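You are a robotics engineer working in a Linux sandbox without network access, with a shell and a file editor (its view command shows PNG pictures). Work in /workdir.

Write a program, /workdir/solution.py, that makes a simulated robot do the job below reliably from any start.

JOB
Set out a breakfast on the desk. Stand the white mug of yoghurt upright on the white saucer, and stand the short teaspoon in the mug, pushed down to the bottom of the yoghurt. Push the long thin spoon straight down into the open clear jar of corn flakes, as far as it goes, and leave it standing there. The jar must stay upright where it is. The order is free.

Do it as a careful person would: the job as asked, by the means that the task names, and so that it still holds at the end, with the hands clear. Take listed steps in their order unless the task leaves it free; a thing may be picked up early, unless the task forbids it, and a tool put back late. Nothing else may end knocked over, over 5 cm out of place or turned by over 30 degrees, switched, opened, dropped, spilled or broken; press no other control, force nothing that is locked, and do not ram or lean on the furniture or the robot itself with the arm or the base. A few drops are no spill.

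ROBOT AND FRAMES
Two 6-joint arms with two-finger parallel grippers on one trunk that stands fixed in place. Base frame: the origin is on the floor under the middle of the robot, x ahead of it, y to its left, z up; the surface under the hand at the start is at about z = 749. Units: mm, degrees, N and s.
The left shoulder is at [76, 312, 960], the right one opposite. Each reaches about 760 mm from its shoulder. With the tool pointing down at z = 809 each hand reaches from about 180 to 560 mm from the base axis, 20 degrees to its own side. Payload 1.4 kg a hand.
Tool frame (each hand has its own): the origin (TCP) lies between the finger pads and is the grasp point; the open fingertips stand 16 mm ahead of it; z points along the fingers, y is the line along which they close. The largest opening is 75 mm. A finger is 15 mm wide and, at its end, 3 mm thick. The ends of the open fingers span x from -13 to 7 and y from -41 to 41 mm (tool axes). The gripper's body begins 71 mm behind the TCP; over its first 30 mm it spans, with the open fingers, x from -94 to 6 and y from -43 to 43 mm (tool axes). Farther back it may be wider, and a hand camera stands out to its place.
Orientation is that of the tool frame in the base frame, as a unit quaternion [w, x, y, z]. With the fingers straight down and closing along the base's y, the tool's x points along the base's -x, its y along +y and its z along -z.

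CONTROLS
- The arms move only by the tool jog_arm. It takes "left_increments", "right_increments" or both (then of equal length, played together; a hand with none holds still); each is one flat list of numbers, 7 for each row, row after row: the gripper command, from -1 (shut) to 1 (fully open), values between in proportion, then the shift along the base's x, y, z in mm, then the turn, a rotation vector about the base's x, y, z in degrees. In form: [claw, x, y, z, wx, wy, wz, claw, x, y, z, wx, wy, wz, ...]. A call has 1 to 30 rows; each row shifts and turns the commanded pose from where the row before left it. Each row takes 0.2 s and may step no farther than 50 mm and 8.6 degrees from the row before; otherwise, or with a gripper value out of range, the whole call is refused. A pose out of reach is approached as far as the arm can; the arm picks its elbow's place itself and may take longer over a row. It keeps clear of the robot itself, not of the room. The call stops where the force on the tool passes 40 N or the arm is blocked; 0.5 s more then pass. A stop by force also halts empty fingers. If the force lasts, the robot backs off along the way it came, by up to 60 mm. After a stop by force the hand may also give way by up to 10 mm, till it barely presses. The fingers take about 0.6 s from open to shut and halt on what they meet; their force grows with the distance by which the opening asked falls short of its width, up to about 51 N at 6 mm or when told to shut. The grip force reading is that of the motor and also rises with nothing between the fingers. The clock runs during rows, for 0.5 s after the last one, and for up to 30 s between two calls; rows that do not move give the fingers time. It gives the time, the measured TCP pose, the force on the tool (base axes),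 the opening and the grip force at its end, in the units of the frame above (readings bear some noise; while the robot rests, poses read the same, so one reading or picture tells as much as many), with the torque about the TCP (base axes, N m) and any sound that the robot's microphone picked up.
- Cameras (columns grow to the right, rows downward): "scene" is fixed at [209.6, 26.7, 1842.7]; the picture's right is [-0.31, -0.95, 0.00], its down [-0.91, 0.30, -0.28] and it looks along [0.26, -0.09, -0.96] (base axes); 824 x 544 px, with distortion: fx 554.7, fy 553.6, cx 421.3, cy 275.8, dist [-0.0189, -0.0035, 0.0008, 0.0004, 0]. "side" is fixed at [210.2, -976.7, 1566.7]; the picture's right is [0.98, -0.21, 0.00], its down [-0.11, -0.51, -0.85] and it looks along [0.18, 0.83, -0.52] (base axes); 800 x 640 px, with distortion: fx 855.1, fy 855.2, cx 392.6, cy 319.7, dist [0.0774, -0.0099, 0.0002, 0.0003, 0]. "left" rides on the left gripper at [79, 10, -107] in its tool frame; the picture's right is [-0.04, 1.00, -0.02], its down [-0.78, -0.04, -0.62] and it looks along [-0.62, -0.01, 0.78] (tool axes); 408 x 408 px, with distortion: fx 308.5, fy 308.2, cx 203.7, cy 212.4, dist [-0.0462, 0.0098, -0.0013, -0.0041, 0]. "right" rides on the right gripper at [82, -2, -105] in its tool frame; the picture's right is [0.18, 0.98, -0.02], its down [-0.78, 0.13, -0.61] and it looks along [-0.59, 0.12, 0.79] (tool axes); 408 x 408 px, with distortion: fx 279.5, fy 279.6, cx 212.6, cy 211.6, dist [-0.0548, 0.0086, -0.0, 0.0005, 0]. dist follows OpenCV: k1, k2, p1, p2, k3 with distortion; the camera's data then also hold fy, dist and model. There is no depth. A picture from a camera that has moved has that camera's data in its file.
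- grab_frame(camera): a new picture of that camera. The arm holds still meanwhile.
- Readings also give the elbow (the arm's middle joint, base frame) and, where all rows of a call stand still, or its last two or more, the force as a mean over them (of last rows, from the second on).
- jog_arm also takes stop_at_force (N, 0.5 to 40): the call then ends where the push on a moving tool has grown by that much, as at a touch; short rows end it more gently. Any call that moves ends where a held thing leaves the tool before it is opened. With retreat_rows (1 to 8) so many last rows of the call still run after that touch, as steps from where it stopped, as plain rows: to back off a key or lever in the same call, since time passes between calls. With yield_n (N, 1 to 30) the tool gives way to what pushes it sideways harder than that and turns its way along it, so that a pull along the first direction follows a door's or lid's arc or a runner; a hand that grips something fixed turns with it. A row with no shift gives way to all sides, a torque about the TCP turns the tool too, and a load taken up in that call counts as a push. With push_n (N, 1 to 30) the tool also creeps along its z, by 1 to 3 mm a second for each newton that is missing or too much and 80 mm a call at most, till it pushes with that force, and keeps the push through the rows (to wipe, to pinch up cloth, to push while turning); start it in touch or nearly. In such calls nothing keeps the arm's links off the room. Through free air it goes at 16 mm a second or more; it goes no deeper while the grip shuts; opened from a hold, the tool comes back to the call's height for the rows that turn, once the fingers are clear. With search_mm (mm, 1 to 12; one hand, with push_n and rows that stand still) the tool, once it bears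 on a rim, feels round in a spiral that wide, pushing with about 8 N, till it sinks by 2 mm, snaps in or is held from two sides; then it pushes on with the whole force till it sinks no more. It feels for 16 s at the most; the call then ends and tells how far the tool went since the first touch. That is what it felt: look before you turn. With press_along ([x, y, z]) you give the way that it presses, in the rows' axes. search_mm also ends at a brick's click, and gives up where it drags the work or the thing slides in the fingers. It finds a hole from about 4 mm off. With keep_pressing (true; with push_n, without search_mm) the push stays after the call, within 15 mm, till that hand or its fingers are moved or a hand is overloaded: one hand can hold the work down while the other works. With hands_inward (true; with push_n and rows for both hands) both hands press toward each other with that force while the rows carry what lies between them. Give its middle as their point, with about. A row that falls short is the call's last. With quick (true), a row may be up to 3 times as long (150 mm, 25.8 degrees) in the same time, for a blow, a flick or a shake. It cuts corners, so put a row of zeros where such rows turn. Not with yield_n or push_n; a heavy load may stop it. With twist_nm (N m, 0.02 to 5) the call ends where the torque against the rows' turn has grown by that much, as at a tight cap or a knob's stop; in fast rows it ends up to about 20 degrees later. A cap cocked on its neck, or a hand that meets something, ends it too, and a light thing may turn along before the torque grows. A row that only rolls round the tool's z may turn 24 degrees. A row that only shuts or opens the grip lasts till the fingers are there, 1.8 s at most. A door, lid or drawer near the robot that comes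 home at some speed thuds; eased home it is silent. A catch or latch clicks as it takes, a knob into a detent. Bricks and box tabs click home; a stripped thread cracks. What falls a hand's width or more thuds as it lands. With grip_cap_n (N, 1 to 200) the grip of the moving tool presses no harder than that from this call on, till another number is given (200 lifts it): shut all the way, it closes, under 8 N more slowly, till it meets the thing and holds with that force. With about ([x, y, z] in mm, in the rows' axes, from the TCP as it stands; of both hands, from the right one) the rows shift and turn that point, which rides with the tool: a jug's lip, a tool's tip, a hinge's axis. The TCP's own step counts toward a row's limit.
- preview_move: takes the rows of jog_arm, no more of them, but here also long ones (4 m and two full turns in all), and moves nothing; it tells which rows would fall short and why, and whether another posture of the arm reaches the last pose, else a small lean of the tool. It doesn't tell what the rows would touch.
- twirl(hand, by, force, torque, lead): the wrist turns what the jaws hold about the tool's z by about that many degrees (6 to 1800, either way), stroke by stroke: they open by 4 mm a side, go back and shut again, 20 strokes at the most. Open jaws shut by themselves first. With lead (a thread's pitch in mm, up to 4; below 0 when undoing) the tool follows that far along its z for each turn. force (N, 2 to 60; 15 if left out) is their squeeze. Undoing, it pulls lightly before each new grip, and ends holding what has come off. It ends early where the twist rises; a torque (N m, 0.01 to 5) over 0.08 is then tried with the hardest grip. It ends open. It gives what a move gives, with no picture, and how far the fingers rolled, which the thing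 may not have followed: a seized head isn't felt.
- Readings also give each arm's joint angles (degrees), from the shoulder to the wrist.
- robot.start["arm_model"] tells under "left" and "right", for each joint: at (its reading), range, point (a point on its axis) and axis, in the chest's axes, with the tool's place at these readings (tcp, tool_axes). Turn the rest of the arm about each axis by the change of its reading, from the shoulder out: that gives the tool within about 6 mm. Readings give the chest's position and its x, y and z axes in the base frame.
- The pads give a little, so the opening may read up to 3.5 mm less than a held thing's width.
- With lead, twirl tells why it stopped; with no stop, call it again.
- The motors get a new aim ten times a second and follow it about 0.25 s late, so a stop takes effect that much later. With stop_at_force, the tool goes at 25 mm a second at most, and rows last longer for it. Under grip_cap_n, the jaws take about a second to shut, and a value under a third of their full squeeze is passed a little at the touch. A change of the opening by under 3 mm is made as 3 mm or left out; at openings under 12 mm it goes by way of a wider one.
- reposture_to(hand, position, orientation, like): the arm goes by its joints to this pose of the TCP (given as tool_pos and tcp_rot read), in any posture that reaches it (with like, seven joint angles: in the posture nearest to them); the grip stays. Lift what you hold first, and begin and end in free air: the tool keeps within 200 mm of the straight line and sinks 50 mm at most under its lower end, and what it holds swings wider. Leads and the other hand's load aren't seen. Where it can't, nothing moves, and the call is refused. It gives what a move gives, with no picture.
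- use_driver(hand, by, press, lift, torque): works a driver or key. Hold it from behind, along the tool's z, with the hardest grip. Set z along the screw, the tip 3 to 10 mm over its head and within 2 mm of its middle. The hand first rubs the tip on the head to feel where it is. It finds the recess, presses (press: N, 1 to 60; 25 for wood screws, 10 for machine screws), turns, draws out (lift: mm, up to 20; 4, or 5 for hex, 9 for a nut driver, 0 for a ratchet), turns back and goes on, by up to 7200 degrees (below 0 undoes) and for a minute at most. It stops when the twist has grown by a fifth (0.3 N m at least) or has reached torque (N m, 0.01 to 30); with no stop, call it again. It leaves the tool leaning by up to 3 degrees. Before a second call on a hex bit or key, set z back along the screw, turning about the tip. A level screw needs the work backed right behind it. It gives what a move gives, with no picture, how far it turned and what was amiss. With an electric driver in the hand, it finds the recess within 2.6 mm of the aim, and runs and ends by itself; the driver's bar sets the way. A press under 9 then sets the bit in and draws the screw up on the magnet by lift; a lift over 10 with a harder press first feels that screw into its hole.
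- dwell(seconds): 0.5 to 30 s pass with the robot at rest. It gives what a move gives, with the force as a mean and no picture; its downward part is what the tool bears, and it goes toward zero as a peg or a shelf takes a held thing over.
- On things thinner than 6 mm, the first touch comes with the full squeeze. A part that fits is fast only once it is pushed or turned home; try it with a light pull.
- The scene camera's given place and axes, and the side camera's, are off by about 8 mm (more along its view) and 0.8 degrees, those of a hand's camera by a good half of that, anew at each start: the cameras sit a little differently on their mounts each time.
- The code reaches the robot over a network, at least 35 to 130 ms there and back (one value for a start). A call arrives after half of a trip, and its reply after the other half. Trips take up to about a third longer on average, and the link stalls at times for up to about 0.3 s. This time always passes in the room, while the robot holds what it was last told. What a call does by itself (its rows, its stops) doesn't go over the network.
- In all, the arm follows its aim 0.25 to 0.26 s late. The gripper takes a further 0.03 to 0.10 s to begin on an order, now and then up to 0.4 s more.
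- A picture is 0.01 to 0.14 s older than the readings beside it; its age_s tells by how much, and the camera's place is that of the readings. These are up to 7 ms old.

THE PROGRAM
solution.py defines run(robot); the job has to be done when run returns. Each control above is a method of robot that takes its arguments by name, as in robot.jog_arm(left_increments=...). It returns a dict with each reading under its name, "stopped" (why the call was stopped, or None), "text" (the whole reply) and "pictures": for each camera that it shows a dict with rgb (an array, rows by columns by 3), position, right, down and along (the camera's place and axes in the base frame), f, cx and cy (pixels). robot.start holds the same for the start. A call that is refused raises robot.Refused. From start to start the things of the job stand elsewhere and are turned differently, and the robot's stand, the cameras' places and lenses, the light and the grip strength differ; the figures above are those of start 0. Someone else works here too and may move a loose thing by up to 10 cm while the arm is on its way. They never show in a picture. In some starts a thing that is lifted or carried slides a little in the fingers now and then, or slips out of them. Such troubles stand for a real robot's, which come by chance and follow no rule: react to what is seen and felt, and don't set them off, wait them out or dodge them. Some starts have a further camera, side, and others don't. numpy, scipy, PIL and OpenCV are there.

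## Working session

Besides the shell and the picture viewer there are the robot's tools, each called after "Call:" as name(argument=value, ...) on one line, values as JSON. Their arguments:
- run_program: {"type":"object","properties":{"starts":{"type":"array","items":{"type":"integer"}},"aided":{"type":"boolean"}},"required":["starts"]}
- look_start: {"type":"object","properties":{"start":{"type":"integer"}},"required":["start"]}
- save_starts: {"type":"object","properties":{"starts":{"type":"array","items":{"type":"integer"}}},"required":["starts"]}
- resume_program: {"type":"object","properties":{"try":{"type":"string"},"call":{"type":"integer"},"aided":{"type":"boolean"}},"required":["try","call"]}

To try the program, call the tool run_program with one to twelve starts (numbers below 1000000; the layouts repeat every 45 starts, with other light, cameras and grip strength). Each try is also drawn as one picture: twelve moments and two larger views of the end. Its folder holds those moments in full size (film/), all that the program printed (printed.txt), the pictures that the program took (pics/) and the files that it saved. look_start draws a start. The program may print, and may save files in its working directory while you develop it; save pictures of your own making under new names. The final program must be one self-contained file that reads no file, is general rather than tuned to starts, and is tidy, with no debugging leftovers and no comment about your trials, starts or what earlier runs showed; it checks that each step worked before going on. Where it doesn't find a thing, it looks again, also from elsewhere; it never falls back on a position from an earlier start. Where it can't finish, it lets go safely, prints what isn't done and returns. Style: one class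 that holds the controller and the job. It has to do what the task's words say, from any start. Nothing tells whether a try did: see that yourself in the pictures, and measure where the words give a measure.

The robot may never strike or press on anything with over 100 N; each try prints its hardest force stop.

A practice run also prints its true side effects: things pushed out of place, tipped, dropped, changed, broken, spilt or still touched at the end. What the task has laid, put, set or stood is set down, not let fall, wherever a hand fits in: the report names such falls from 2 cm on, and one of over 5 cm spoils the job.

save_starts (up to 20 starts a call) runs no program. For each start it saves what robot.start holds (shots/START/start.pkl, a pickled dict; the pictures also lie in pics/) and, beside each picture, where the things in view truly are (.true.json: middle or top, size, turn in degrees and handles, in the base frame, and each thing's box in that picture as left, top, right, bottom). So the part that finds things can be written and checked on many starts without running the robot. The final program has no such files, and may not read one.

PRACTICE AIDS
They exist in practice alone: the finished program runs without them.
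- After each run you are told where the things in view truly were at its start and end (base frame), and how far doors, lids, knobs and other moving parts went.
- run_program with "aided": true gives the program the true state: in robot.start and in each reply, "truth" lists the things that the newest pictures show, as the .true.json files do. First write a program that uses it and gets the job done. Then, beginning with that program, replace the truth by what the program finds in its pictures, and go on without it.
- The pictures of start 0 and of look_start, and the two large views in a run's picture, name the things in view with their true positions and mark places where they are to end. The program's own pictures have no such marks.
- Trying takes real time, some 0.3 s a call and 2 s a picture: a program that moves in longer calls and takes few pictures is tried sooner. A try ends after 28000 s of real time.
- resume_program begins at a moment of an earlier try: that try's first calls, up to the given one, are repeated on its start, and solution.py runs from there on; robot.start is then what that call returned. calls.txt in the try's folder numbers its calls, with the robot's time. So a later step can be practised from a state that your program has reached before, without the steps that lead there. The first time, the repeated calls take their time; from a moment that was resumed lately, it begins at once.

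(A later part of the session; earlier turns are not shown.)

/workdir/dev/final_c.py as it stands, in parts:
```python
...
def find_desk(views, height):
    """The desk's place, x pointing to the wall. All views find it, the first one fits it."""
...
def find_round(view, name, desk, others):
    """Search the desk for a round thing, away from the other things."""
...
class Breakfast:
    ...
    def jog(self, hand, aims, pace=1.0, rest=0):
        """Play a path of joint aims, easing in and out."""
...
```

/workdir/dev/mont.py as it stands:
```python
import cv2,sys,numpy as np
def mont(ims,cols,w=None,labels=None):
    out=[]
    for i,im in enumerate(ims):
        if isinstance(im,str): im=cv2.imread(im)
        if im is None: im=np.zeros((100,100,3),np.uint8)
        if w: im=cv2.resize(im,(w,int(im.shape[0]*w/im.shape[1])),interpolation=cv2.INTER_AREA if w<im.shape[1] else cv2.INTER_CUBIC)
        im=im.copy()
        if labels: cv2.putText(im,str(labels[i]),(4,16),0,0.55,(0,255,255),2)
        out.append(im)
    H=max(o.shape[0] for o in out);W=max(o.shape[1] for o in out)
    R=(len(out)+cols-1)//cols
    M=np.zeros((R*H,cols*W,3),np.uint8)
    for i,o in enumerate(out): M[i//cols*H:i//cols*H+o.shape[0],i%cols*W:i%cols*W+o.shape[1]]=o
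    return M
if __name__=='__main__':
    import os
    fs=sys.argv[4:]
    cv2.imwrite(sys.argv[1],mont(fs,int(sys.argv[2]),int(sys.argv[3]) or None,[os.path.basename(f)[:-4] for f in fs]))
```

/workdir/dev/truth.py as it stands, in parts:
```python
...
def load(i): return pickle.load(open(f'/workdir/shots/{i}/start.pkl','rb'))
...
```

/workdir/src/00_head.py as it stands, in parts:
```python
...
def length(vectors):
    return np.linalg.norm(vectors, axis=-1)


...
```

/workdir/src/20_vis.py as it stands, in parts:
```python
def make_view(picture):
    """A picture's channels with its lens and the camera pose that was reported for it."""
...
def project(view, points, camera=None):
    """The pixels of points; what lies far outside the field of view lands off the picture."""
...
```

```bash
cd /workdir; cat src/40_core.py; ls runs/054_start508892
```

```text
class Breakfast:
    """The controller and the job. A step that goes wrong raises RuntimeError and is begun anew."""

    def __init__(self, robot):
        self.robot, self.reply = robot, robot.start
        self.aim, self.aim_lost = {hand: self.joints(hand) for hand in SIDE}, set()
        self.opening = dict.fromkeys(SIDE, FULL_OPEN)
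        self.arm = {hand: arm_model(hand, 0 * ARM_DOUBT) for hand in SIDE}
        pictures = self.reply["pictures"]
        self.mount = {hand: inverse(self.tool(hand)) @ make_view(pictures[hand]).camera
                      for hand in SIDE}
        self.scene = make_view(pictures["scene"])
        self.height, self.desk, self.things = DESK_HEIGHT, None, {}
        self.sightings, self.calibrated, self.parked, self.done = [], set(), set(), set()
        self.setbacks, self.doubted, self.failed, self.held = Counter(), {}, [], None
        self.first_views = [self.view(camera, pictures[camera])
                            for camera in ("scene", "side", *SIDE) if camera in pictures]

    # Where the arms are.

    def joints(self, hand):
        joints = np.delete(np.array(self.reply[hand + "_joint angles"], float), 2)
        joints[4] -= 90
        joints[[0, 4, 5]] *= -SIDE[hand]
        return joints

    def tool(self, hand):
        return tool_pose(self.arm[hand], self.joints(hand))

    def width(self, hand):
        return self.reply[hand + "_width"]

    def above(self, hand, tool):
        return self.tool(hand)[2, 3] - tool[2, 3]

    def tips(self, hand):
        """Balls that fill the fingers and what they hold, in the tool frame."""
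        tips = finger_balls(max(self.opening[hand], self.width(hand)))
        if self.held and self.held.hand == hand:
            load = thing_balls(self.held.name)
            tips = np.vstack([tips, np.c_[carry(inverse(self.held.hold), load[:, :3]), load[:, 3]]])
        return tips

    # Seeing.

    def view(self, camera, picture=None):
        """A picture, placed as well as is known, with the robot's own parts masked."""
        view = make_view(picture or self.robot.grab_frame(camera=camera)["pictures"][camera])
        if camera in SIDE:
            view.camera = self.tool(camera) @ self.mount[camera]
        elif camera == "scene":
            view.camera = self.scene.camera
        for hand in SIDE:
            links, body, tips = arm_balls(self.arm[hand], self.joints(hand), self.tips(hand))
            if camera not in SIDE:
                cover_balls(view, view.hidden, np.vstack([links, body, tips]),
                            4 if hand in self.calibrated else 14)
            elif camera == hand:
                cover_balls(view, view.hidden, np.vstack([body[:9], tips]), 4)
        return view

    def survey(self, views):
        """Map the desk and what is on it; further views help where the scene view fails."""
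        self.desk = find_desk([views[0], *self.first_views[1:]], self.height)
        self.scene = without(views[0], {"cupboard": self.desk})
        found = {name: self.things.pop(name) for name in STANDING_SPOONS if name in self.things}
        found["fan"] = find_fan([self.scene, *self.first_views[1:]], self.desk)
        spoons = sorted(SPOON_LENGTH, key=lambda spoon: spoon in self.done)
        for view, name in product([self.scene, *views[1:]], [*ROUND_THINGS, *spoons, spoons[0]]):
            if name not in found and (view is self.scene or name not in self.done & set(spoons)):
                place = find_thing(view, name, self.desk, found)
                if place is not None:
                    found[name] = place
                    found.pop(f"standing {name}", None)
        wanted = set(GOALS) | {GOALS[name] for name in set(GOALS) - self.done}
        obstacles = {name: place for name, place in self.things.items() if name not in wanted}
        self.things = {**obstacles, **found}

    def calibrate(self, hand):
        """Show the desk to a hand's camera from several sides, and fit the arm to the pictures."""
        shots = []
        for posture in self.viewpoints(hand, 6):
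            self.travel(hand, posture)
            self.jog(hand, self.aim[hand])
            shots.append((self.joints(hand), self.view(hand)))
        shift = max((find_fingers(view, self.mount[hand], self.width(hand)) for _, view in shots),
                    key=lambda found: found[1])[0]
        self.mount[hand] = shifted(self.mount[hand], -shift)
        for joints, view in shots:
            spots = shared_spots(view, self.scene, self.desk)
            if spots:
                self.sightings.append((hand, joints, view, *spots))
        self.scene.camera, self.height, self.arm = adjust(self.scene, self.mount, self.sightings)
        if sum(sighting[0] == hand for sighting in self.sightings) >= 4:
            self.calibrated.add(hand)
        for joints, view in shots:
            view.camera = tool_pose(self.arm[hand], joints) @ self.mount[hand]
        return [view for _, view in shots]

    def viewpoints(self, hand, count):
        """Roomy postures, unlike each other, from which the hand's camera looks at the desk."""
        random = np.random.default_rng(len(self.sightings))
        postures = random.uniform(*LOOKING_RANGE, (9000, 6))
        cameras = tool_pose(self.arm[hand], postures) @ self.mount[hand]
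        rays, heights = cameras[:, :3, :3] @ [0, -0.35, 1], cameras[:, 2, 3] - self.height
        spots = cameras[:, :3, 3] - rays * (heights / rays[:, 2])[:, None]
        on_desk = distance(room_solids(self.desk)["desk"], spots - 100 * UP) < -70
        in_scene = values_at(self.scene, np.float32(self.scene.hidden), spots) == 0
        postures = postures[on_desk & in_scene & (rays[:, 2] < -0.68) & (abs(heights - 220) < 80)]
        rooms = self.room(hand)(postures)
        postures = postures[rooms > (55 if (rooms > 55).sum() > 3 * count else 30)]
        if not len(postures):
            raise RuntimeError(f"the {hand} hand has no room to look at the desk")
        chosen = [self.joints(hand)]
        while len(chosen) <= min(count, len(postures)):
            novelty = length((postures[:, None] - chosen) / JOINT_SCALE).min(1)
            chosen.append(postures[novelty.argmax()])
        return sorted(chosen[1:], key=lambda posture: posture[5])

    def doubt(self, name):
        """Break off for a new look, unless such a look has just found the thing at this place."""
        doubted, self.doubted[name] = self.doubted.get(name, np.inf), self.things[name][:2]
        if length(self.things[name][:2] - doubted) > 5:
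            raise RuntimeError(f"the {name} is no longer where it was")

    def confirm(self, names):
        """Check by the scene camera that these things have stayed where they were."""
        views = self.scene, self.view("scene")
        for name in names:
            before, now = (outline_votes(view, name, self.things[name]) for view in views)
            telling = (before > 0.6) & np.isfinite(now)
            self.note("confirm", name, telling.sum(), now[telling].mean() if telling.any() else 0)
            if telling.sum() >= 6 and now[telling].mean() < 0.5:
                self.doubt(name)

    def close_look(self, hand, name):
        """Check a thing by the camera of the hand above it, and place a spoon more exactly."""
        view, place = self.view(hand), self.things[name]
        found = refine(view, "mug from aside" if name == "mug" else name, place)
        self.note("close look", name, found.place - place, found.fit, found.seen)
        if found.fit < (0.33 if name == "mug" else 0.5) or length((found.place - place)[:2]) > 14:
            self.doubt(name)
        elif name in SPOON_LENGTH:
            self.things[name] = found.place

    def sight(self, hand, posture, points):
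        """The share of some points that the scene camera would see past an arm."""
        mask = np.zeros(self.scene.hidden.shape, np.float32)
        balls = np.vstack(arm_balls(self.arm[hand], posture, self.tips(hand)))
        cover_balls(self.scene, mask, balls, 8 if self.held else 25)
        return 1 - np.nan_to_num(values_at(self.scene, mask, points)).mean()

    # Planning.

    def solids(self, hand):
        """All that an arm has to keep clear of, by name."""
        solids = room_solids(self.desk)
        for name, place in self.things.items():
            solids.update(thing_solids(name, place))
        other, = set(SIDE) - {hand}
        links, _, outline = arm_balls(self.arm[other], self.joints(other), HAND_OUTLINE)
        solids["arm"] = [ball(row[:3], row[3]) for row in np.vstack([links, outline])]
        return solids

    def room(self, hand, touching=()):
        """The arm's clearance, as it is equipped now, as a function of its postures."""
        return partial(clearance, self.arm[hand], tips=self.tips(hand), solids=self.solids(hand),
                       touching=touching)

    def rate(self, hand, name, tools, rise, moved=True):
        """The room for coming straight down to each tool pose, to take a thing or to leave it."""
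        solids = {key: parts for key, parts in self.solids(hand).items()
                  if not (moved and key.startswith(name))}
        flat = tools.reshape(-1, 4, 4)
        rooms, left = np.full(len(flat), -99.0), np.arange(len(flat))
        rise = max(rise, HOVER)
        for height in (0, rise):
            joints = joints_for(self.arm[hand], shifted(flat[left], height * UP))
            left = left[joint_room(joints) > 0]
        rooms[left] = AMPLE_ROOM
        for height in np.linspace(0, rise, int(rise / 50) + 2):
            joints = joints_for(self.arm[hand], shifted(flat[left], height * UP))
            room = clearance(self.arm[hand], joints, finger_balls(OPENING), solids, ("desk", name))
            rooms[left] = np.minimum(rooms[left], room)
            left = left[room > 0]
        return rooms.reshape(tools.shape[:-2])

    def goal(self, name):
        """The poses in which a thing may end, and the height from which it comes down into them."""
        host = GOALS[name]
        frames = hinge(2, np.arange(0, 360, 10), self.things[host][:3] + FLOORS[host] * UP)
        if name == "mug":
            return frames, CARRY_HEIGHT - FLOORS[host]
        offset, lean = OFFSET_AND_LEAN[name]
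        return (frames @ hinge(1, lean, (offset, 0, 0)) @ hinge(1, 90, SPOON_LENGTH[name] / 2 * UP),
                ROUND_THINGS[host][1] - FLOORS[host] + 25)

    def gaps(self, name, frames):
        """How far a thing would be from each of the other things in each of these poses."""
        balls = thing_balls(name)
        centres = carry(frames, balls[:, :3])
        return np.stack([(distance(parts, centres) - balls[:, 3]).min(-1)
                         for other, place in self.things.items() if other != name
                         for parts in thing_solids(other, place).values()], -1)

    def free_poses(self, name):
        """Poses on the desk in which a thing would be free and in sight of the scene camera."""
        spots, yaws = desk_spots(self.desk, 35, 45), np.arange(0, 360, 15)
        frames = hinge(2, np.tile(yaws, len(spots)), np.repeat(spots, len(yaws), 0))
        frames = frames[self.gaps(name, frames).min(-1) > 20]
        points = carry(frames, thing_balls(name)[:, :3] * [1, 1, 0])
        on_desk = distance(room_solids(self.desk)["desk"], points - 100 * UP) < -35
        view = without(self.scene, {k: place for k, place in self.things.items() if k != name})
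        in_sight = sample(np.float32(view.hidden), project(view, points)) == 0
        return frames[(on_desk & in_sight).all(1)]

    def options(self, hand, name):
        """Every grasp of a thing, with the room that a hand has to take it and to finish."""
        takes, holds, costs, risks = grasps(name)
        origin, (frames, rise) = standing(self.things[name]), self.goal(name)
        taking = self.rate(hand, name, origin @ takes, HOVER, moved=False)
        swing = self.gaps(name, chain(origin, origin @ takes @ inverse(holds), 4))
        strikes = (swing < np.minimum(swing[0] - 1, -6)).any((0, 2))
        taking[strikes] = -99
        unique, index = np.unique(holds, axis=0, return_inverse=True)
        ending = self.rate(hand, name, frames[:, None] @ unique, rise).max(0)[index.ravel()]
        costs += 3 * (hand not in self.calibrated)
        costs += 1.5 * sum(alike(takes, one.take) for one in self.failed if one.hand == hand) ** 2
        return SimpleNamespace(hand=hand, takes=takes, holds=holds, taking=taking, ending=ending,
                               costs=costs, final_costs=costs + risks)

    def plans(self, name):
        """Ways to bring a thing to its goal or, if those are tight, to a better place first."""
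        def plan(option, k, value, frames, rise):
            return SimpleNamespace(name=name, hand=option.hand, take=option.takes[k], worth=value,
                                   hold=option.holds[k], origin=standing(self.things[name]),
                                   frames=frames, rise=rise, final=len(frames) > 1)

        options, plans = [self.options(hand, name) for hand in SIDE], []
        for option in options:
            values = worth(np.minimum(option.taking, option.ending), option.final_costs)
            plans.append(plan(option, values.argmax(), values.max(), *self.goal(name)))
        stops = self.free_poses(name)
        if max(one.worth for one in plans) > AMPLE_ROOM - 2 * DETOUR_COST or not len(stops):
            return plans

        def stop_values(option, rooms, costs):
            for k in best_few(option.holds, worth(rooms, costs)):
                room = self.rate(option.hand, name, stops @ option.holds[k], HOVER)
                yield k, worth(np.minimum(room, rooms[k]), costs[k]) + 0.05 * room

        onward = np.full(len(stops), -999.0)
        for option in options:
            for _, values in stop_values(option, option.ending, option.final_costs):
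                onward = np.maximum(onward, values)
        way = sum(length(stops[:, :3, 3] - self.things[end][:3]) for end in (name, GOALS[name]))
        rise = SKIM_HEIGHT if name == "mug" else HOVER
        if name == "mug":
            passing = np.tile(standing(self.things[name]), (8, len(stops), 1, 1))
            passing[..., :3, 3] = chain(stops[:, :3, 3], self.things[name][:3], 9)[:8]
            way += 300 * (self.gaps(name, passing).min((0, 2)) < 5)
        for option in options:
            for k, values in stop_values(option, option.taking, option.costs):
                best = (values + onward - 0.02 * way).argmax()
                value = min(values[best], onward[best]) - DETOUR_COST
                plans.append(plan(option, k, value, stops[[best]], rise))
        return plans

    # Moving.

    def jog(self, hand, aims, pace=1.0, rest=0):
        """Play a path of joint aims, easing in and out."""
        self.parked.discard(hand)
        nominal = arm_model(hand, 0 * ARM_DOUBT)
        aims = polyline(np.vstack([self.aim[hand], aims]), JOINT_SCALE)
        aims = np.clip(aims, JOINT_MIN - JOINT_SPARE, JOINT_MAX + JOINT_SPARE)
        way = length(np.diff(tool_pose(nominal, aims)[:, :3, 3], axis=0)) / 28
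        effort = np.r_[0, np.cumsum(np.maximum(way, length(np.diff(aims, axis=0)) / 5))]
        for count in range(int(effort[-1] / pace) + 2, 999):
            speed = np.minimum(np.minimum(np.arange(count), np.arange(count)[::-1]) + 1, 3)
            marks = effort[-1] * np.r_[0, np.cumsum(speed)] / speed.sum()
            tools = tool_pose(nominal, np.transpose([np.interp(marks, effort, a) for a in aims.T]))
            turns = [turn_between(a, b) for a, b in zip(tools, tools[1:])]
            rows = np.c_[np.diff(tools[:, :3, 3], axis=0), turns]
            if length(turns).max() < 8 and length(rows[:, :3]).max() < 40:
                break
        rows = np.vstack([rows, np.zeros((rest, 6))])
        rows = np.c_[np.full(len(rows), 2 * self.opening[hand] / FULL_OPEN - 1), rows]
        self.aim[hand] = aims[-1]
        for first in range(0, len(rows), 30):
            some = rows[first:first + 30].ravel().tolist()
            self.reply = self.robot.jog_arm(**{hand + "_increments": some})
            if self.reply["stopped"]:
                self.aim[hand] = self.joints(hand)
                self.aim_lost.add(hand)
                raise RuntimeError(self.reply["stopped"])
        if self.held and self.width(self.held.hand) < 1.5:
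            raise RuntimeError(f"the {self.held.name} is not in the fingers")

    def grip(self, hand, opening):
        self.opening[hand] = opening
        self.jog(hand, self.aim[hand], rest=3)

    def travel(self, hand, joints, pace=1.0):
        """Go to a posture by a way that is clear."""
        room = self.room(hand)
        for margin in (35, 22, 12):
            path = route(self.joints(hand), joints, room, JOINT_SCALE, margin)
            if path is not None:
                return self.jog(hand, path[1:], pace)
        raise RuntimeError(f"no clear way for the {hand} arm")

    def step(self, hand, tool):
        """Add to the aim what the joints lack of a pose, which makes up for friction and load."""
        lack = joints_for(self.arm[hand], tool) - self.joints(hand)
        self.jog(hand, self.aim[hand] + lack, 0.4)
        self.note("   step", self.tool(hand)[:3, 3] - tool[:3, 3], turn_between(tool, self.tool(hand)), "z %.1f" % (self.tool(hand)[2, 3] - self.height), self.reply[hand + "_contact_force"], self.width(hand))

    def settle(self, hand, tool, within=2.0):
        for _ in range(5):
            now = self.tool(hand)
            if max(length((now - tool)[:3, 3]), 2.5 * length(turn_between(now, tool))) < within:
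                break
            self.step(hand, tool)

    def slide(self, hand, tool, goal, firmness=40):
        """Follow the vertical through a pose to a height above it. False if the tool stalls over
        so many mm of aim on the way, or comes to press hard."""
        way, stalled = np.sign(goal - self.above(hand, tool)), 0
        while way * (goal - (height := self.above(hand, tool))) > 2:
            stride = min(np.clip(height / 2, 6, 18) if way < 0 else 18, abs(goal - height))
            self.step(hand, shifted(tool, (height + way * stride) * UP))
            stalled = max(stalled + stride - 1.5 * way * (self.above(hand, tool) - height), 0)
            pressing = self.reply[hand + "_contact_force"][2] > HARD_FORCE
            if stalled > (3 if pressing else firmness):
                return False
        return True

    def bear(self, hand, force, point=FINGER_CORNERS[1]):
        """Aim so that the soft joints lift a point of the tool with a force, or press it down."""
        joints = self.joints(hand)
        heights = carry(tool_pose(self.arm[hand], joints + np.eye(7, 6)), point)[:, 0, 2]
        self.jog(hand, joints + force * np.degrees(heights[:6] - heights[6]) * JOINT_GIVE, 0.4)

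    def glide(self, hand, goal, lowest):
        """Carry the mug upright and as low as it can go, until it is above a pose."""
        hold = self.held.hold
        start, end = (np.r_[frame[:2, 3], bearing(frame[:2, 0])]
                      for frame in (self.tool(hand) @ inverse(hold), goal))
        end[2] = start[2] + wrapped(end[2] - start[2])
        flat_things = ["saucer", "lid", *set(SPOON_LENGTH) - self.done]

        def tools(places):
            return standing(np.insert(places, 2, self.height + height, axis=1)) @ hold

        for height, margin in product(sorted({lowest, CARRY_HEIGHT, 90, 180}), (22, 14, 8)):
            room = self.room(hand, ["desk"] + flat_things * (height >= CARRY_HEIGHT))
            path = route(start, end, lambda places: room(joints_for(self.arm[hand], tools(places))),
                         np.array([80.0, 80, 25]), margin)
            if path is not None:
                self.slide(hand, tools(path)[0], 0, 60)
                for tool in tools(path[::-3][::-1]):
                    self.settle(hand, tool, 8)
                return
        raise RuntimeError("no clear way for the mug")

    def park(self, hand):
        """Fold an arm where it hides the least of the desk from the scene camera."""
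        postures = np.array([[turn, *fold, 0, 0] for turn in range(-60, 61, 15) for fold in FOLDS])
        sights = [self.sight(hand, posture, desk_spots(self.desk, 40, 0)) for posture in postures]
        values = (np.minimum(self.room(hand)(postures), 60) + 300 * np.array(sights)
                  - abs(postures[:, 0] - 20 * SIDE[hand]) / 15)
        self.travel(hand, postures[values.argmax()])
        if hand in self.aim_lost:
            self.find_aim(hand)
        self.parked.add(hand)

    def find_aim(self, hand):
        """Learn where a stop has left an arm's aim: the joints trail it alike to and fro."""
        lags = []
        for sway in (SWAY, -SWAY):
            self.jog(hand, self.aim[hand] + sway, 0.4, rest=1)
            lags.append(self.aim[hand] - self.joints(hand))
        self.note("lags", *lags)
        self.aim[hand] = self.aim[hand] - np.mean(lags, 0)
        self.aim_lost.discard(hand)

    # The job.

    def pick(self, plan):
        """Come down on a thing, pinch it and lift it a little."""
        name, hand = plan.name, plan.hand
        hover = shifted(plan.origin @ plan.take, HOVER * UP)
        self.grip(hand, OPENING)
        self.travel(hand, joints_for(self.arm[hand], hover))
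        self.settle(hand, hover, 3)
        self.confirm(set(FLOORS) & set(self.things))
        self.close_look(hand, name)
        tool = standing(self.things[name]) @ plan.take
        if not self.slide(hand, tool, 0 if name == "mug" else 10):
            self.slide(hand, tool, HOVER, 120)
            raise RuntimeError(f"the fingers don't get down to the {name}")
        if name in SPOON_LENGTH:
            self.slide(hand, tool, -14, 8)
            self.bear(hand, -TOUCH_FORCE)
        self.note("down", self.above(hand, tool))
        self.held = plan
        del self.things[name]
        self.grip(hand, 0)
        self.note("shut", self.width(hand), self.reply[hand + "_gripper_force"])
        width = self.width(hand)
        if not 3 < width < (12.5 if plan.final and name in SPOON_LENGTH else 24):
            self.release(HOVER)
            raise RuntimeError(f"the fingers have no proper hold of the {name}")
        self.bear(hand, MUG_WEIGHT if name == "mug" else 0, inverse(plan.hold)[:3, 3])
        self.slide(hand, tool, SKIM_HEIGHT if name == "mug" else HOVER, 120)
        self.view(hand)
        if plan.final and self.width(hand) < 0.6 * width:
            raise RuntimeError(f"the {name} is sliding out of the fingers")

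    def set_down(self, frames, rise, host=None):
        """Bring what is held into the roomiest of some poses, press it home and let it go."""
        name, hand, hold = self.held.name, self.held.hand, self.held.hold
        hosts = {host, GOALS.get(host)} & set(self.things)
        postures = joints_for(self.arm[hand], shifted(frames @ hold, rise * UP))
        twists = 0.1 * abs(postures[:, 4]) + 0.02 * abs(postures[:, 5] - self.joints(hand)[5])
        values = worth(self.rate(hand, name, frames @ hold, rise), twists)
        for k, watched in product(np.flatnonzero(values > -90), hosts):
            outline = bulk(watched, self.things[watched])[0]
            values[k] += 25 * min(self.sight(hand, postures[k], outline), 0.3)
        frame = frames[values.argmax()]
        tool = frame @ hold
        if name == "mug":
            self.glide(hand, frame, CARRY_HEIGHT if self.held.final else SKIM_HEIGHT)
        else:
            self.travel(hand, joints_for(self.arm[hand], shifted(tool, rise * UP)), 0.8)
        self.settle(hand, shifted(tool, rise * UP), 3)
        if hosts:
            self.confirm(hosts)
        self.view(hand)
        if not self.slide(hand, tool, 10) and self.above(hand, tool) > 25:
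            self.slide(hand, tool, rise, 120)
            raise RuntimeError(f"the {name} meets something on its way down")
        self.slide(hand, tool, -25, 20 if name == "mug" else 10)
        if host and name in SPOON_LENGTH:
            self.note("touch", self.above(hand, tool))
            self.bear(hand, -PLUNGE_FORCE)
        self.note("bottom", self.above(hand, tool))
        self.bear(hand, 0)
        self.settle(hand, shifted(tool, self.above(hand, tool) * UP), 2.5)
        self.view(hand)
        self.release(max(rise, HOVER))

    def release(self, rise):
        """Open the hand if the thing is still in it, and draw the fingers up and away."""
        plan, self.held = self.held, None
        tool = self.tool(plan.hand)
        frame = tool @ inverse(plan.hold)
        if frame[2, 0] < -0.9:
            top = carry(frame, [-SPOON_LENGTH[plan.name] / 2, 0, 0])[0]
            self.things[f"standing {plan.name}"] = np.r_[top[:2], self.height, 0]
        else:
            self.things[plan.name] = np.r_[frame[:2, 3], self.height, bearing(frame[:2, 0])]
        if self.width(plan.hand) > 1.5:
            self.grip(plan.hand, OPENING)
        self.slide(plan.hand, tool, rise)

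    def put_back(self):
        """Free the hand after a step has gone wrong; a mug that had no footing gets a new one."""
        plan, frames = self.held, self.held.origin[None]
        if plan.name == "mug" and self.gaps("mug", plan.origin).min() < 0:
            frames = self.free_poses("mug")
            frames = frames[length((frames - plan.origin)[:, :3, 3]).argsort()[:240]]
        if self.width(plan.hand) > 1.5:
            try:
                self.set_down(frames, min(plan.rise, HOVER))
            except RuntimeError:
                if self.held and self.width(plan.hand) > 1.5:
                    self.slide(plan.hand, self.tool(plan.hand), -400, 30)
        if self.held:
            self.release(HOVER)

    def look(self, views=()):
        """Fold the arms away, map the desk anew and see what is done."""
        for hand in SIDE:
            if hand not in self.parked:
                self.park(hand)
        self.survey([self.view("scene"), *views])
        self.done -= set(SPOON_LENGTH) & set(self.things)
        if {"mug", "saucer"} <= set(self.things):
            offset = length((self.things["mug"] - self.things["saucer"])[:2])
            self.note("mug off saucer", offset)
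            seated = offset < WELL_PLAY * (2 if "teaspoon" in self.done else 1)
            self.done = self.done | {"mug"} if seated else self.done - {"mug"}

    def advance(self, name):
        """Take the next step that brings a thing toward its goal."""
        needed = {name, GOALS[name]}
        if needed - set(self.things):
            self.look([view for hand in SIDE for view in self.calibrate(hand)])
        for missing in needed - set(self.things):
            self.setbacks[name] += 5
            raise RuntimeError(f"the {missing} is nowhere to be seen")
        plan = max(self.plans(name), key=lambda one: one.worth)
        self.note("plan", name, plan.hand, plan.final, plan.worth, plan.take[:3, 2], plan.take[:3, 3])
        if plan.worth < (-90 if self.setbacks[name] else -10):
            self.setbacks[name] += 2
            for hand in sorted(set(SIDE) - self.calibrated):
                self.calibrate(hand)
            raise RuntimeError(f"no hand has room to bring the {name} to the {GOALS[name]}")
        if plan.hand not in self.calibrated:
            self.calibrate(plan.hand)
            return
        self.failed.append(plan)
        self.pick(plan)
        self.set_down(plan.frames, plan.rise, GOALS[name] if plan.final else None)
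        self.failed.clear()
        if plan.final:
            self.done.add(name)

    def next_thing(self):
        """What to work on: the teaspoon waits for the mug, and what keeps failing waits a while."""
        todo = [name for name in GOALS
                if name not in self.done and self.setbacks[name] < MOST_SETBACKS]
        ready = [name for name in todo if GOALS[name] not in todo]
        return min(ready, key=lambda name: self.setbacks[name] // 3, default=None)

    def note(self, *words):
        pass

    def run(self):
        self.survey(self.first_views[:1])
        for rounds_left in range(MOST_ROUNDS, 0, -1):
            name = None
            try:
                if self.held:
                    self.put_back()
                self.look()
                name = self.next_thing()
                if name is None or rounds_left <= 3:
                    break
                self.advance(name)
            except (RuntimeError, ValueError, cv2.error, self.robot.Refused) as trouble:
                self.note("TROUBLE", trouble)
                self.setbacks[name] += 1
                print(f"Taking a new look: {trouble}")
        for name in GOALS:
            if name not in self.done:
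                print(f"Not done: the {name} has not been brought to the {GOALS[name]}.")
calls.txt
film
film.png
pics
printed.txt
solution.py
```

```bash
cd /workdir/dev; export OMP_NUM_THREADS=1 OPENBLAS_NUM_THREADS=1; cat mkres2.py; cat tail.py | head -40; cat g32.py; cat ../runs/054_start508892/printed.txt; wc -l ../runs/054_start508892/calls.txt; ls ../runs/054_start508892/pics | grep png | tr '\n' ' '; grep -n "grab" ../runs/054_start508892/calls.txt | head -40; sed -n 70,90p ../runs/054_start508892/calls.txt | cut -c1-150
```

```text
import glob
src=''.join(open(f).read() for f in sorted(glob.glob('/workdir/src/*.py')))
tail=open('tail.py').read().replace('P=Proxy();B=Dev(P)','''P=Proxy();P.start={**robot.start,'pictures':{c:robot.grab_frame(camera=c)['pictures'][c] for c in('scene','left','right')}};B=Dev(P)
    B.survey(B.first_views[:1]);B.done={'long spoon'};B.things['standing long spoon']=B.things['jar']-[28,0,0,0];B.aim_lost=set(SIDE)''')
open('../solution.py','w').write(src+tail)

import pickle,time,traceback
from copy import deepcopy
def run(robot):
    np.set_printoptions(precision=1,suppress=True,linewidth=200);f=open('log.txt','w',buffering=1);LOG=[('start',robot.start,None)];JOG=[]
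    NM={'saucer':'saucer','lid':'corn flakes jar cap','mug':'diner mug','timer':'kitchen timer','jar':'corn flakes jar','fan':'desk fan','long spoon':'soda spoon','teaspoon':'teaspoon'}
    class Proxy:
        start=robot.start;Refused=robot.Refused;n=0;truth={}
        def jog_arm(s,**k):
            s.n+=1;r=robot.jog_arm(**k);h=list(k)[0].split('_')[0]
            JOG.append((s.n,h,B.aim[h].copy(),len(k[h+'_increments'])//7,{a:b for a,b in r.items() if a.startswith(h)},B.held and B.held.name));return r
        def grab_frame(s,camera):
            s.n+=1;r=robot.grab_frame(camera=camera)
            s.truth={t['name']:t for t in r.get('truth',[])}
            LOG.append((camera,r,deepcopy({k:v for k,v in vars(B).items() if k in('reply','arm','mount','height','desk','things','held','done','opening','calibrated')}|{'cam':B.scene.camera,'n':s.n})))
            if B.held and NM[B.held.name] in s.truth:
                t=s.truth[NM[B.held.name]];F=B.tool(B.held.hand)@inverse(B.held.hold)
                B.note('  truth',camera,t['centre'],t['yaw'],t['tilt'],t['foot_top_z'],'model',carry(F,[16.5,0,47] if B.held.name=='mug' else [0,0,2.5])[0],F[:3,0]*100)
            return r
    class Dev(Breakfast):
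        def note(s,*w): print(f'[{P.n} {s.reply["time"]:.0f}s]',*[round(float(x),2) if isinstance(x,(float,np.floating)) else x for x in w],file=f)
        def survey(s,*a):
            t0=time.time();super().survey(*a);o=[]
            for n,p in s.things.items():
                t=P.truth.get(NM.get(n))
                if t is None: o.append(f'{n}@{p}');continue
                c=np.array(t['handles'][0][:2] if n=='fan' else t['centre'][:2])
                if n=='mug': c=c-16.5*ring(1,0,t['yaw'],t['yaw'],1)[0,:2]
                o.append(f'{n}{p[:2]-c}')
            s.note('survey %.1fs z %.1f'%(time.time()-t0,s.height),*o)
    P=Proxy();B=Dev(P)
    import io,contextlib
    try:
        with contextlib.redirect_stdout(f): B.run()
    except Exception: B.note(traceback.format_exc());print('CRASH')
    pickle.dump(LOG,open('log.pkl','wb'));pickle.dump(JOG,open('jog.pkl','wb'))
from lib import *
import json
def pic(f):
    p=json.load(open(f+'.json'));p['rgb']=cv2.imread(f+'.png')[...,::-1];return p
d='../runs/054_start508892/pics/'
v=make_view(pic(d+'100_scene'));desk=find_desk([v,make_view(pic(d+'000_side'))],749.)
for n in ('100_scene','145_scene','370_scene','499_scene','154_left','456_left','114_left','111_left','104_left','128_right'):
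    v=make_view(pic(d+n))
    if 'scene' in n:
        found={'fan':find_fan([v],desk)}
        for name in [*ROUND_THINGS,'teaspoon']:
            if name not in found:
                p=find_thing(v,name,desk,found)
                if p is not None: found[name]=p
    w=without(v,found);f=find_spoon(w,'long spoon on edge',desk)
    r=refine(w,'long spoon on edge',np.r_[carry(standing(f.place),[-38,0,0])[0],f.place[3]+180],2)
    print(n,f.place,'fit %.2f seen %.2f score %.2f'%(f.fit,f.seen,f.score),f.unbroken,'| reversed %.2f %.2f'%(r.fit,r.score),r.unbroken)
Taking a new look: stopped in row 16 (left hand): the held thing left the tool; the commanded pose is now the measured one
Taking a new look: the long spoon is no longer where it was
Taking a new look: the long spoon is no longer where it was
Taking a new look: stopped in row 11 (right hand): the held thing left the tool; the commanded pose is now the measured one
Taking a new look: the teaspoon is no longer where it was
Taking a new look: the long spoon is nowhere to be seen
Taking a new look: the long spoon is no longer where it was
Taking a new look: the long spoon is nowhere to be seen
Not done: the long spoon has not been brought to the jar.
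461 ../runs/054_start508892/calls.txt
000_left.png 000_right.png 000_scene.png 000_side.png 004_scene.png 008_left.png 012_left.png 016_left.png 019_left.png 023_left.png 028_left.png 031_scene.png 037_scene.png 038_left.png 071_scene.png 076_scene.png 077_left.png 100_scene.png 104_left.png 107_left.png 111_left.png 114_left.png 118_left.png 121_left.png 125_right.png 128_right.png 131_right.png 135_right.png 138_right.png 141_right.png 145_scene.png 153_scene.png 154_left.png 156_scene.png 159_left.png 163_left.png 166_left.png 169_left.png 173_left.png 176_left.png 179_right.png 183_right.png 186_right.png 189_right.png 192_right.png 196_right.png 199_scene.png 206_scene.png 207_right.png 210_scene.png 214_scene.png 215_right.png 235_scene.png 252_scene.png 256_scene.png 257_right.png 278_scene.png 282_scene.png 283_right.png 285_scene.png 288_scene.png 289_left.png 322_scene.png 326_scene.png 327_left.png 344_scene.png 370_scene.png 373_left.png 376_left.png 379_left.png 382_left.png 385_left.png 389_left.png 392_right.png 395_right.png 398_right.png 401_right.png 404_right.png 407_right.png 411_scene.png 412_scene.png 415_left.png 418_left.png 421_left.png 424_left.png 427_left.png 430_left.png 434_right.png 437_right.png 440_right.png 443_right.png 446_right.png 449_right.png 452_scene.png 455_scene.png 456_left.png 458_scene.png 461_left.png 464_left.png 467_left.png 470_left.png 473_left.png 476_left.png 479_right.png 483_right.png 486_right.png 489_right.png 492_right.png 495_right.png 498_scene.png 499_scene.png 3:3 17.4 s grab_frame
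6:6 32.6 s grab_frame
9:9 37.1 s grab_frame
12:12 42.1 s grab_frame
15:15 46.7 s grab_frame
18:18 51.8 s grab_frame
22:22 62.4 s grab_frame
24:24 69.8 s grab_frame
28:28 88.0 s grab_frame
29:29 88.1 s grab_frame
56:56 134.8 s grab_frame
60:60 152.9 s grab_frame
61:61 153.0 s grab_frame
81:81 182.8 s grab_frame
84:84 198.4 s grab_frame
87:87 204.0 s grab_frame
90:90 209.4 s grab_frame
93:93 215.2 s grab_frame
96:96 219.7 s grab_frame
99:99 223.9 s grab_frame
102:102 234.2 s grab_frame
105:105 239.6 s grab_frame
108:108 245.3 s grab_frame
111:111 249.7 s grab_frame
114:114 254.5 s grab_frame
117:117 259.8 s grab_frame
120:120 275.1 s grab_frame
127:127 300.6 s grab_frame
128:128 300.7 s grab_frame
130:130 307.7 s grab_frame
133:133 323.9 s grab_frame
136:136 328.8 s grab_frame
139:139 334.0 s grab_frame
142:142 339.1 s grab_frame
145:145 344.2 s grab_frame
148:148 348.8 s grab_frame
151:151 360.5 s grab_frame
154:154 365.6 s grab_frame
157:157 372.2 s grab_frame
160:160 377.0 s grab_frame
70 163.0 s jog_arm
71 164.2 s jog_arm
72 165.3 s jog_arm
73 166.3 s jog_arm
74 170.9 s jog_arm
75 172.3 s jog_arm
76 173.4 s jog_arm
77 174.6 s jog_arm
78 179.1 s jog_arm
79 180.9 s jog_arm
80 182.7 s jog_arm
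81 182.8 s grab_frame
82 197.3 s jog_arm
83 198.3 s jog_arm
84 198.4 s grab_frame
85 203.0 s jog_arm
86 204.0 s jog_arm
87 204.0 s grab_frame
88 208.3 s jog_arm
89 209.3 s jog_arm
90 209.4 s grab_frame
```

```bash
cd /workdir/dev; export OMP_NUM_THREADS=1 OPENBLAS_NUM_THREADS=1; cat > ends2.py <<'EOF'
import sys,glob,json,cv2,numpy as np
from mont import mont
ims=[];lab=[]
for d in sorted(glob.glob(f'/workdir/runs/{sys.argv[1]}_start*')):
    f=sorted(glob.glob(d+'/film/*'))
    print(d,[x.split('/')[-1] for x in f[-3:]])
EOF
python3 ends2.py 054 | head -3
```

```text
/workdir/runs/054_start206899 ['09_430s.png', '10_504s.png', '11_513s.png']
/workdir/runs/054_start228640 ['09_508s.png', '10_549s.png', '11_585s.png']
/workdir/runs/054_start265005 ['09_389s.png', '10_469s.png', '11_509s.png']
```

```bash
cd /workdir/dev; export OMP_NUM_THREADS=1 OPENBLAS_NUM_THREADS=1; cat > ends2.py <<'EOF'
from lib import *
import sys,glob,json
from mont import mont
def pic(f):
    p=json.load(open(f[:-3]+'json'));p['rgb']=cv2.imread(f)[...,::-1];return p
ims=[];lab=[]
for d in sorted(glob.glob(f'/workdir/runs/{sys.argv[1]}_start*')):
    f=sorted(glob.glob(d+'/pics/*scene.png'))[-1];v=make_view(pic(f));desk=find_desk([v],749.)
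    j=find_round(v,'jar',desk,{}).place
    im=cv2.imread(f);u=project(v,desk[None,:3]+[0,0,40])[0]
    h=int(v.focal[0]*900/length(desk[:3]-v.camera[:3,3]))
    ims.append(cv2.getRectSubPix(im,(h,h),tuple(map(float,u))));lab.append(d.split('start')[-1])
cv2.imwrite('m1.png',mont(ims,4,450,lab))
EOF
python3 ends2.py 054; cat lib.py
```

```text
import sys,time,pickle,glob,os
sys.path.insert(0,'/workdir/dev')
import truth as TR
from mont import mont
for f in sorted(glob.glob('/workdir/src/*.py')): exec(compile(open(f).read(),f,'exec'))
cv2.setNumThreads(1)
np.set_printoptions(precision=1,suppress=True,linewidth=170)
NM={'saucer':'saucer','lid':'corn flakes jar cap','mug':'diner mug','timer':'kitchen timer','jar':'corn flakes jar','fan':'desk fan','long spoon':'soda spoon','teaspoon':'teaspoon'}
def tplace(n,d):
    t=d.get(NM[n])
    if t is None: return None
    p=np.array([*t['centre'][:2],t['foot_top_z'][0],t['yaw']])
    if n=='mug': p[:3]=carry(standing(p),[-16.5,0,0])[0]
    if n=='fan': p[:2]=t['handles'][0][:2];p[3]-=90
    return p
def tworld(i):
    d=TR.allthings(i);F=TR.deskframe(d)
    return np.r_[carry(F,[97,0,0])[0],bearing(F[:2,0])],{n:tplace(n,d) for n in NM if NM[n] in d}
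def logs(pat):
    for d in sorted(glob.glob(f'/workdir/runs/{pat}')):
        if os.path.exists(d+'/log.pkl'): yield os.path.basename(d).replace('start',''),pickle.load(open(d+'/log.pkl','rb'))
def restore(L,st):
    B=Breakfast(SimpleNamespace(start=L[0][1]));vars(B).update({k:v for k,v in st.items() if k not in('cam','n')});B.scene.camera=st['cam'];return B
def truth(r): return {t['name']:t for t in r.get('truth',[])}
def draw(p,v,X,flip,col=(0,255,0),k=2,im=None):
    if im is None: im=cv2.resize(p['rgb'][...,::-1],None,fx=k,fy=k,interpolation=cv2.INTER_CUBIC)
    for u in project(v,X): cv2.circle(im,tuple(np.int32(np.round((u+.5)*k-.5)).tolist()),1,col,-1)
    return im[::-1,::-1].copy() if flip else im
def svload(f):
    p,C,hid,desk,T=pickle.load(open(f,'rb'));v=make_view(p);v.camera=C;v.hidden=hid;return p,v,desk,T
```

View /workdir/dev/m1.png

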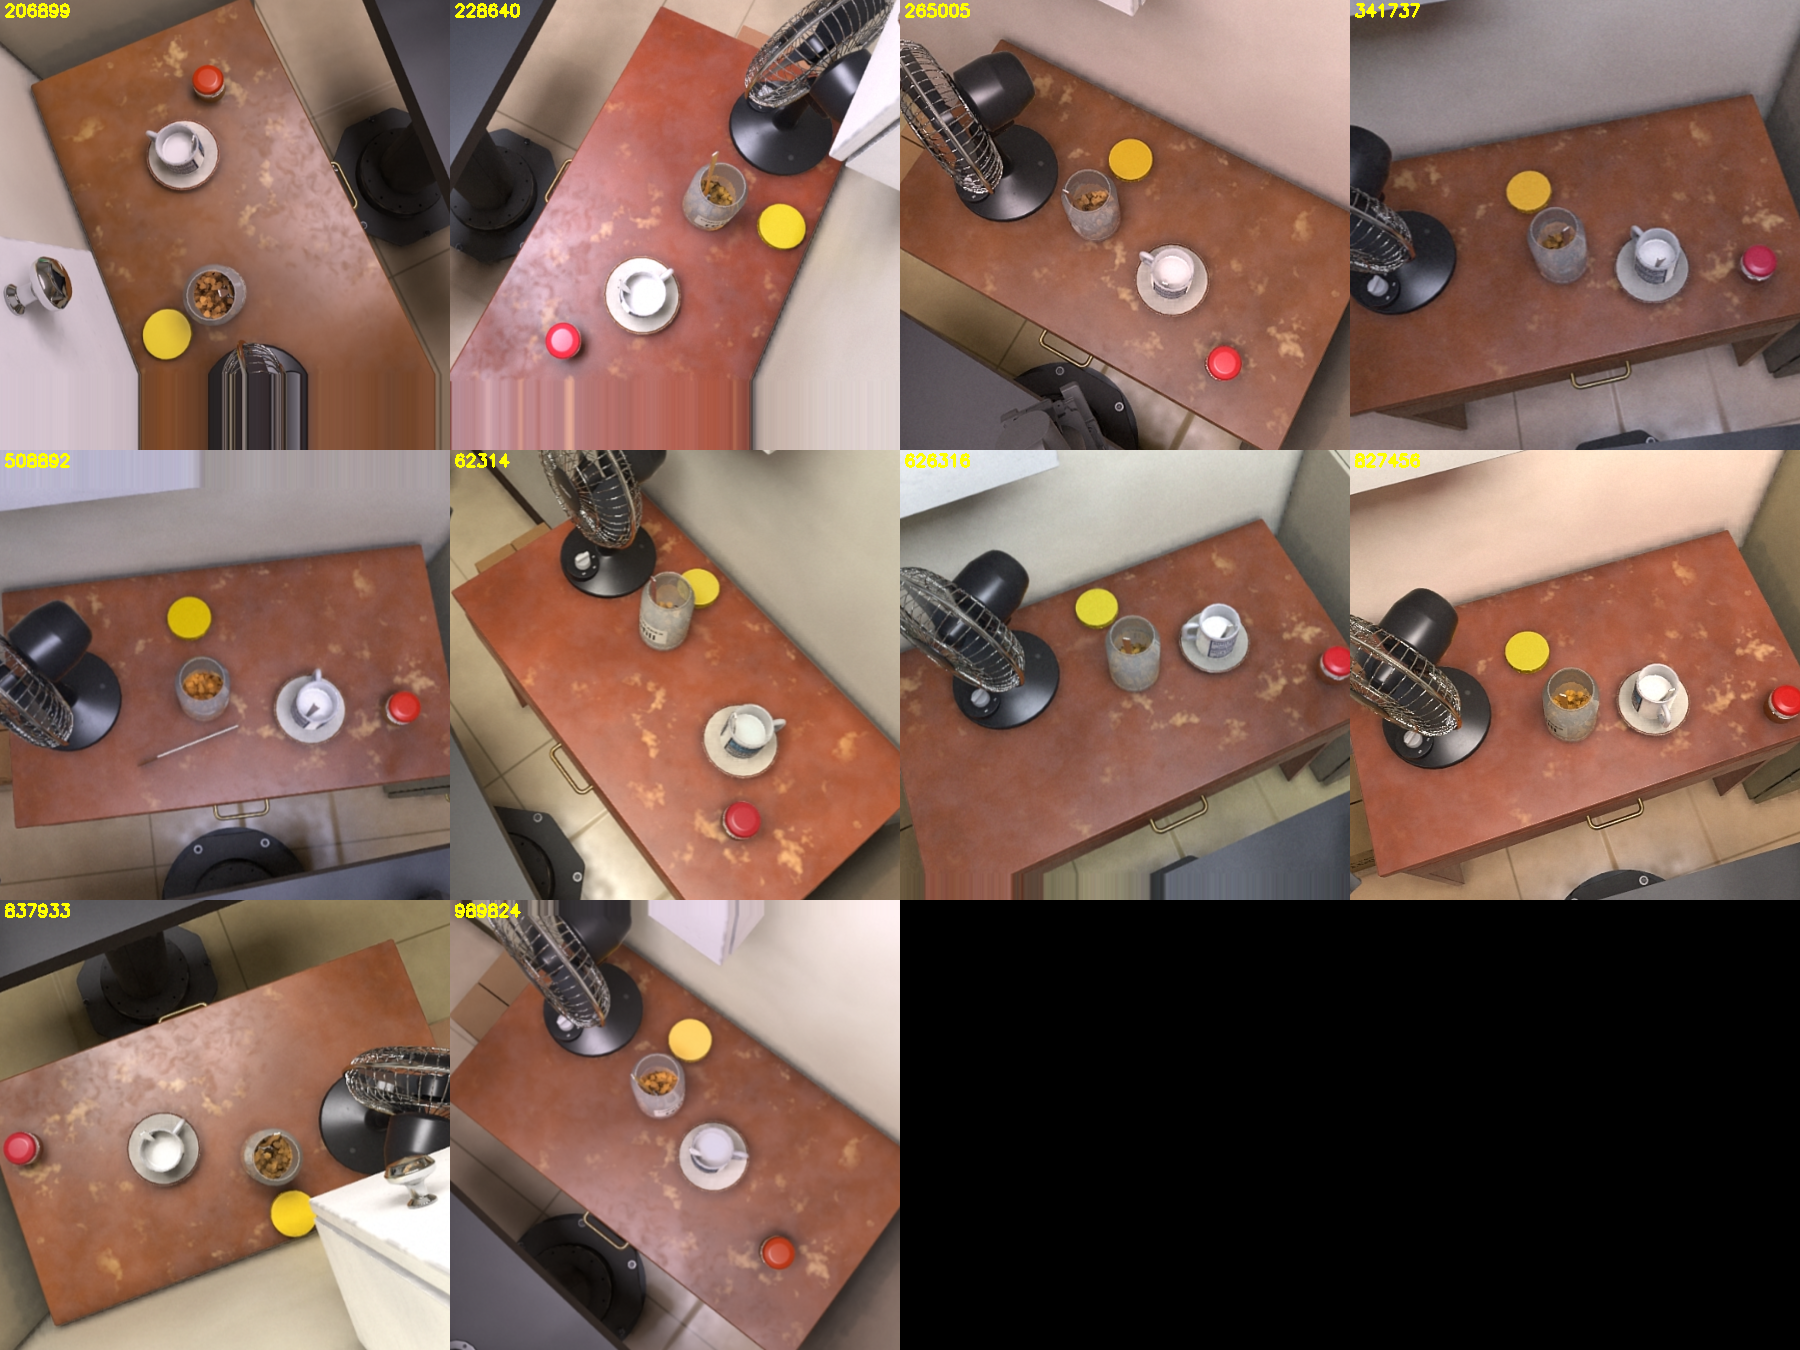

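```bash
cd /workdir/dev; export OMP_NUM_THREADS=1 OPENBLAS_NUM_THREADS=1; cat ed.py; grep -h "shut" ../runs/04[0-9]*/log.txt ../runs/05*/log.txt 2>/dev/null | awk '{print $4}' | sort -n | uniq -c | head -30 | tr '\n' ';'; python3 - <<'EOF'
import pickle,glob,numpy as np
# widths read with shut, empty fingers
for f in sorted(glob.glob('/workdir/runs/0[345]*/jog.pkl')):
    J=pickle.load(open(f,'rb'))
    w=[(j[0],j[4][j[1]+'_width'],j[4][j[1]+'_gripper_force']) for j in J if j[4][j[1]+'_width']<3]
    if w: print(f.split('/')[-2],w[:4],'min',min(x[1] for x in w),'max',max(x[1] for x in w))
EOF
```

```text
def sub(f,a,b):
    import glob
    f=glob.glob(f'/workdir/src/{f}*')[0] if f[0].isdigit() else f
    s=open(f).read();assert s.count(a)==1,(f,a[:60],s.count(a));open(f,'w').write(s.replace(a,b))
def between(f,a,b,new):
    import glob
    f=glob.glob(f'/workdir/src/{f}*')[0] if f[0].isdigit() else f
    s=open(f).read();assert s.count(a)==1,(f,a,s.count(a));i=s.index(a);j=s.index(b,i+len(a)) if b else len(s);open(f,'w').write(s[:i]+new+s[j:])
      1 3.5;      2 3.8;      1 4.2;      1 4.4;      1 4.8;      1 6.0;      1 6.4;      1 6.6;      1 7.0;      2 7.3;      1 7.5;      1 7.7;      1 7.9;      1 8.1;      1 8.2;      1 8.6;      1 8.7;      1 8.9;      1 9.0;      1 9.3;      1 9.6;      1 9.9;      1 10.2;      1 10.4;      3 10.6;      4 10.7;     16 10.8;     20 10.9;     18 11.0;      2 11.2;031_start1005 [(107, 0.0, 38.3), (108, 0.0, 38.6), (109, 0.0, 37.9), (110, 0.0, 38.4)] min 0.0 max 0.0
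031_start1059 [(109, 0.0, 46.2), (110, 0.0, 46.1), (111, 0.0, 46.6), (112, 0.0, 46.0)] min 0.0 max 0.0
031_start28 [(157, 0.0, 41.4), (158, 0.0, 42.3), (159, 0.0, 41.3), (160, 0.0, 41.6)] min 0.0 max 0.0
031_start38 [(84, 0.0, 39.9), (85, 0.0, 39.5), (86, 0.0, 39.3), (87, 0.0, 38.7)] min 0.0 max 0.0
031_start43 [(82, 0.0, 40.1), (83, 0.0, 40.4), (84, 0.0, 40.4), (85, 0.0, 39.9)] min 0.0 max 0.0
031_start44 [(66, 0.0, 41.1), (67, 0.0, 40.5), (68, 0.0, 40.8), (69, 0.0, 40.3)] min 0.0 max 0.0
041_start3042 [(189, 0.0, 44.2), (190, 0.0, 44.0), (191, 0.0, 43.5), (192, 0.0, 43.2)] min 0.0 max 0.0
041_start3058 [(242, 0.0, 37.9), (243, 0.0, 37.7), (244, 0.0, 37.6), (245, 0.0, 37.8)] min 0.0 max 0.0
041_start3089 [(41, 0.0, 40.9), (42, 0.0, 40.6), (43, 0.0, 40.4), (44, 0.0, 40.1)] min 0.0 max 0.0
045_start45019 [(169, 0.0, 42.3), (170, 0.0, 42.7), (171, 0.0, 42.6), (172, 0.0, 42.1)] min 0.0 max 0.0
046_start867923 [(133, 0.0, 43.6), (134, 0.0, 44.2), (135, 0.0, 44.9), (136, 0.0, 44.7)] min 0.0 max 0.0
```

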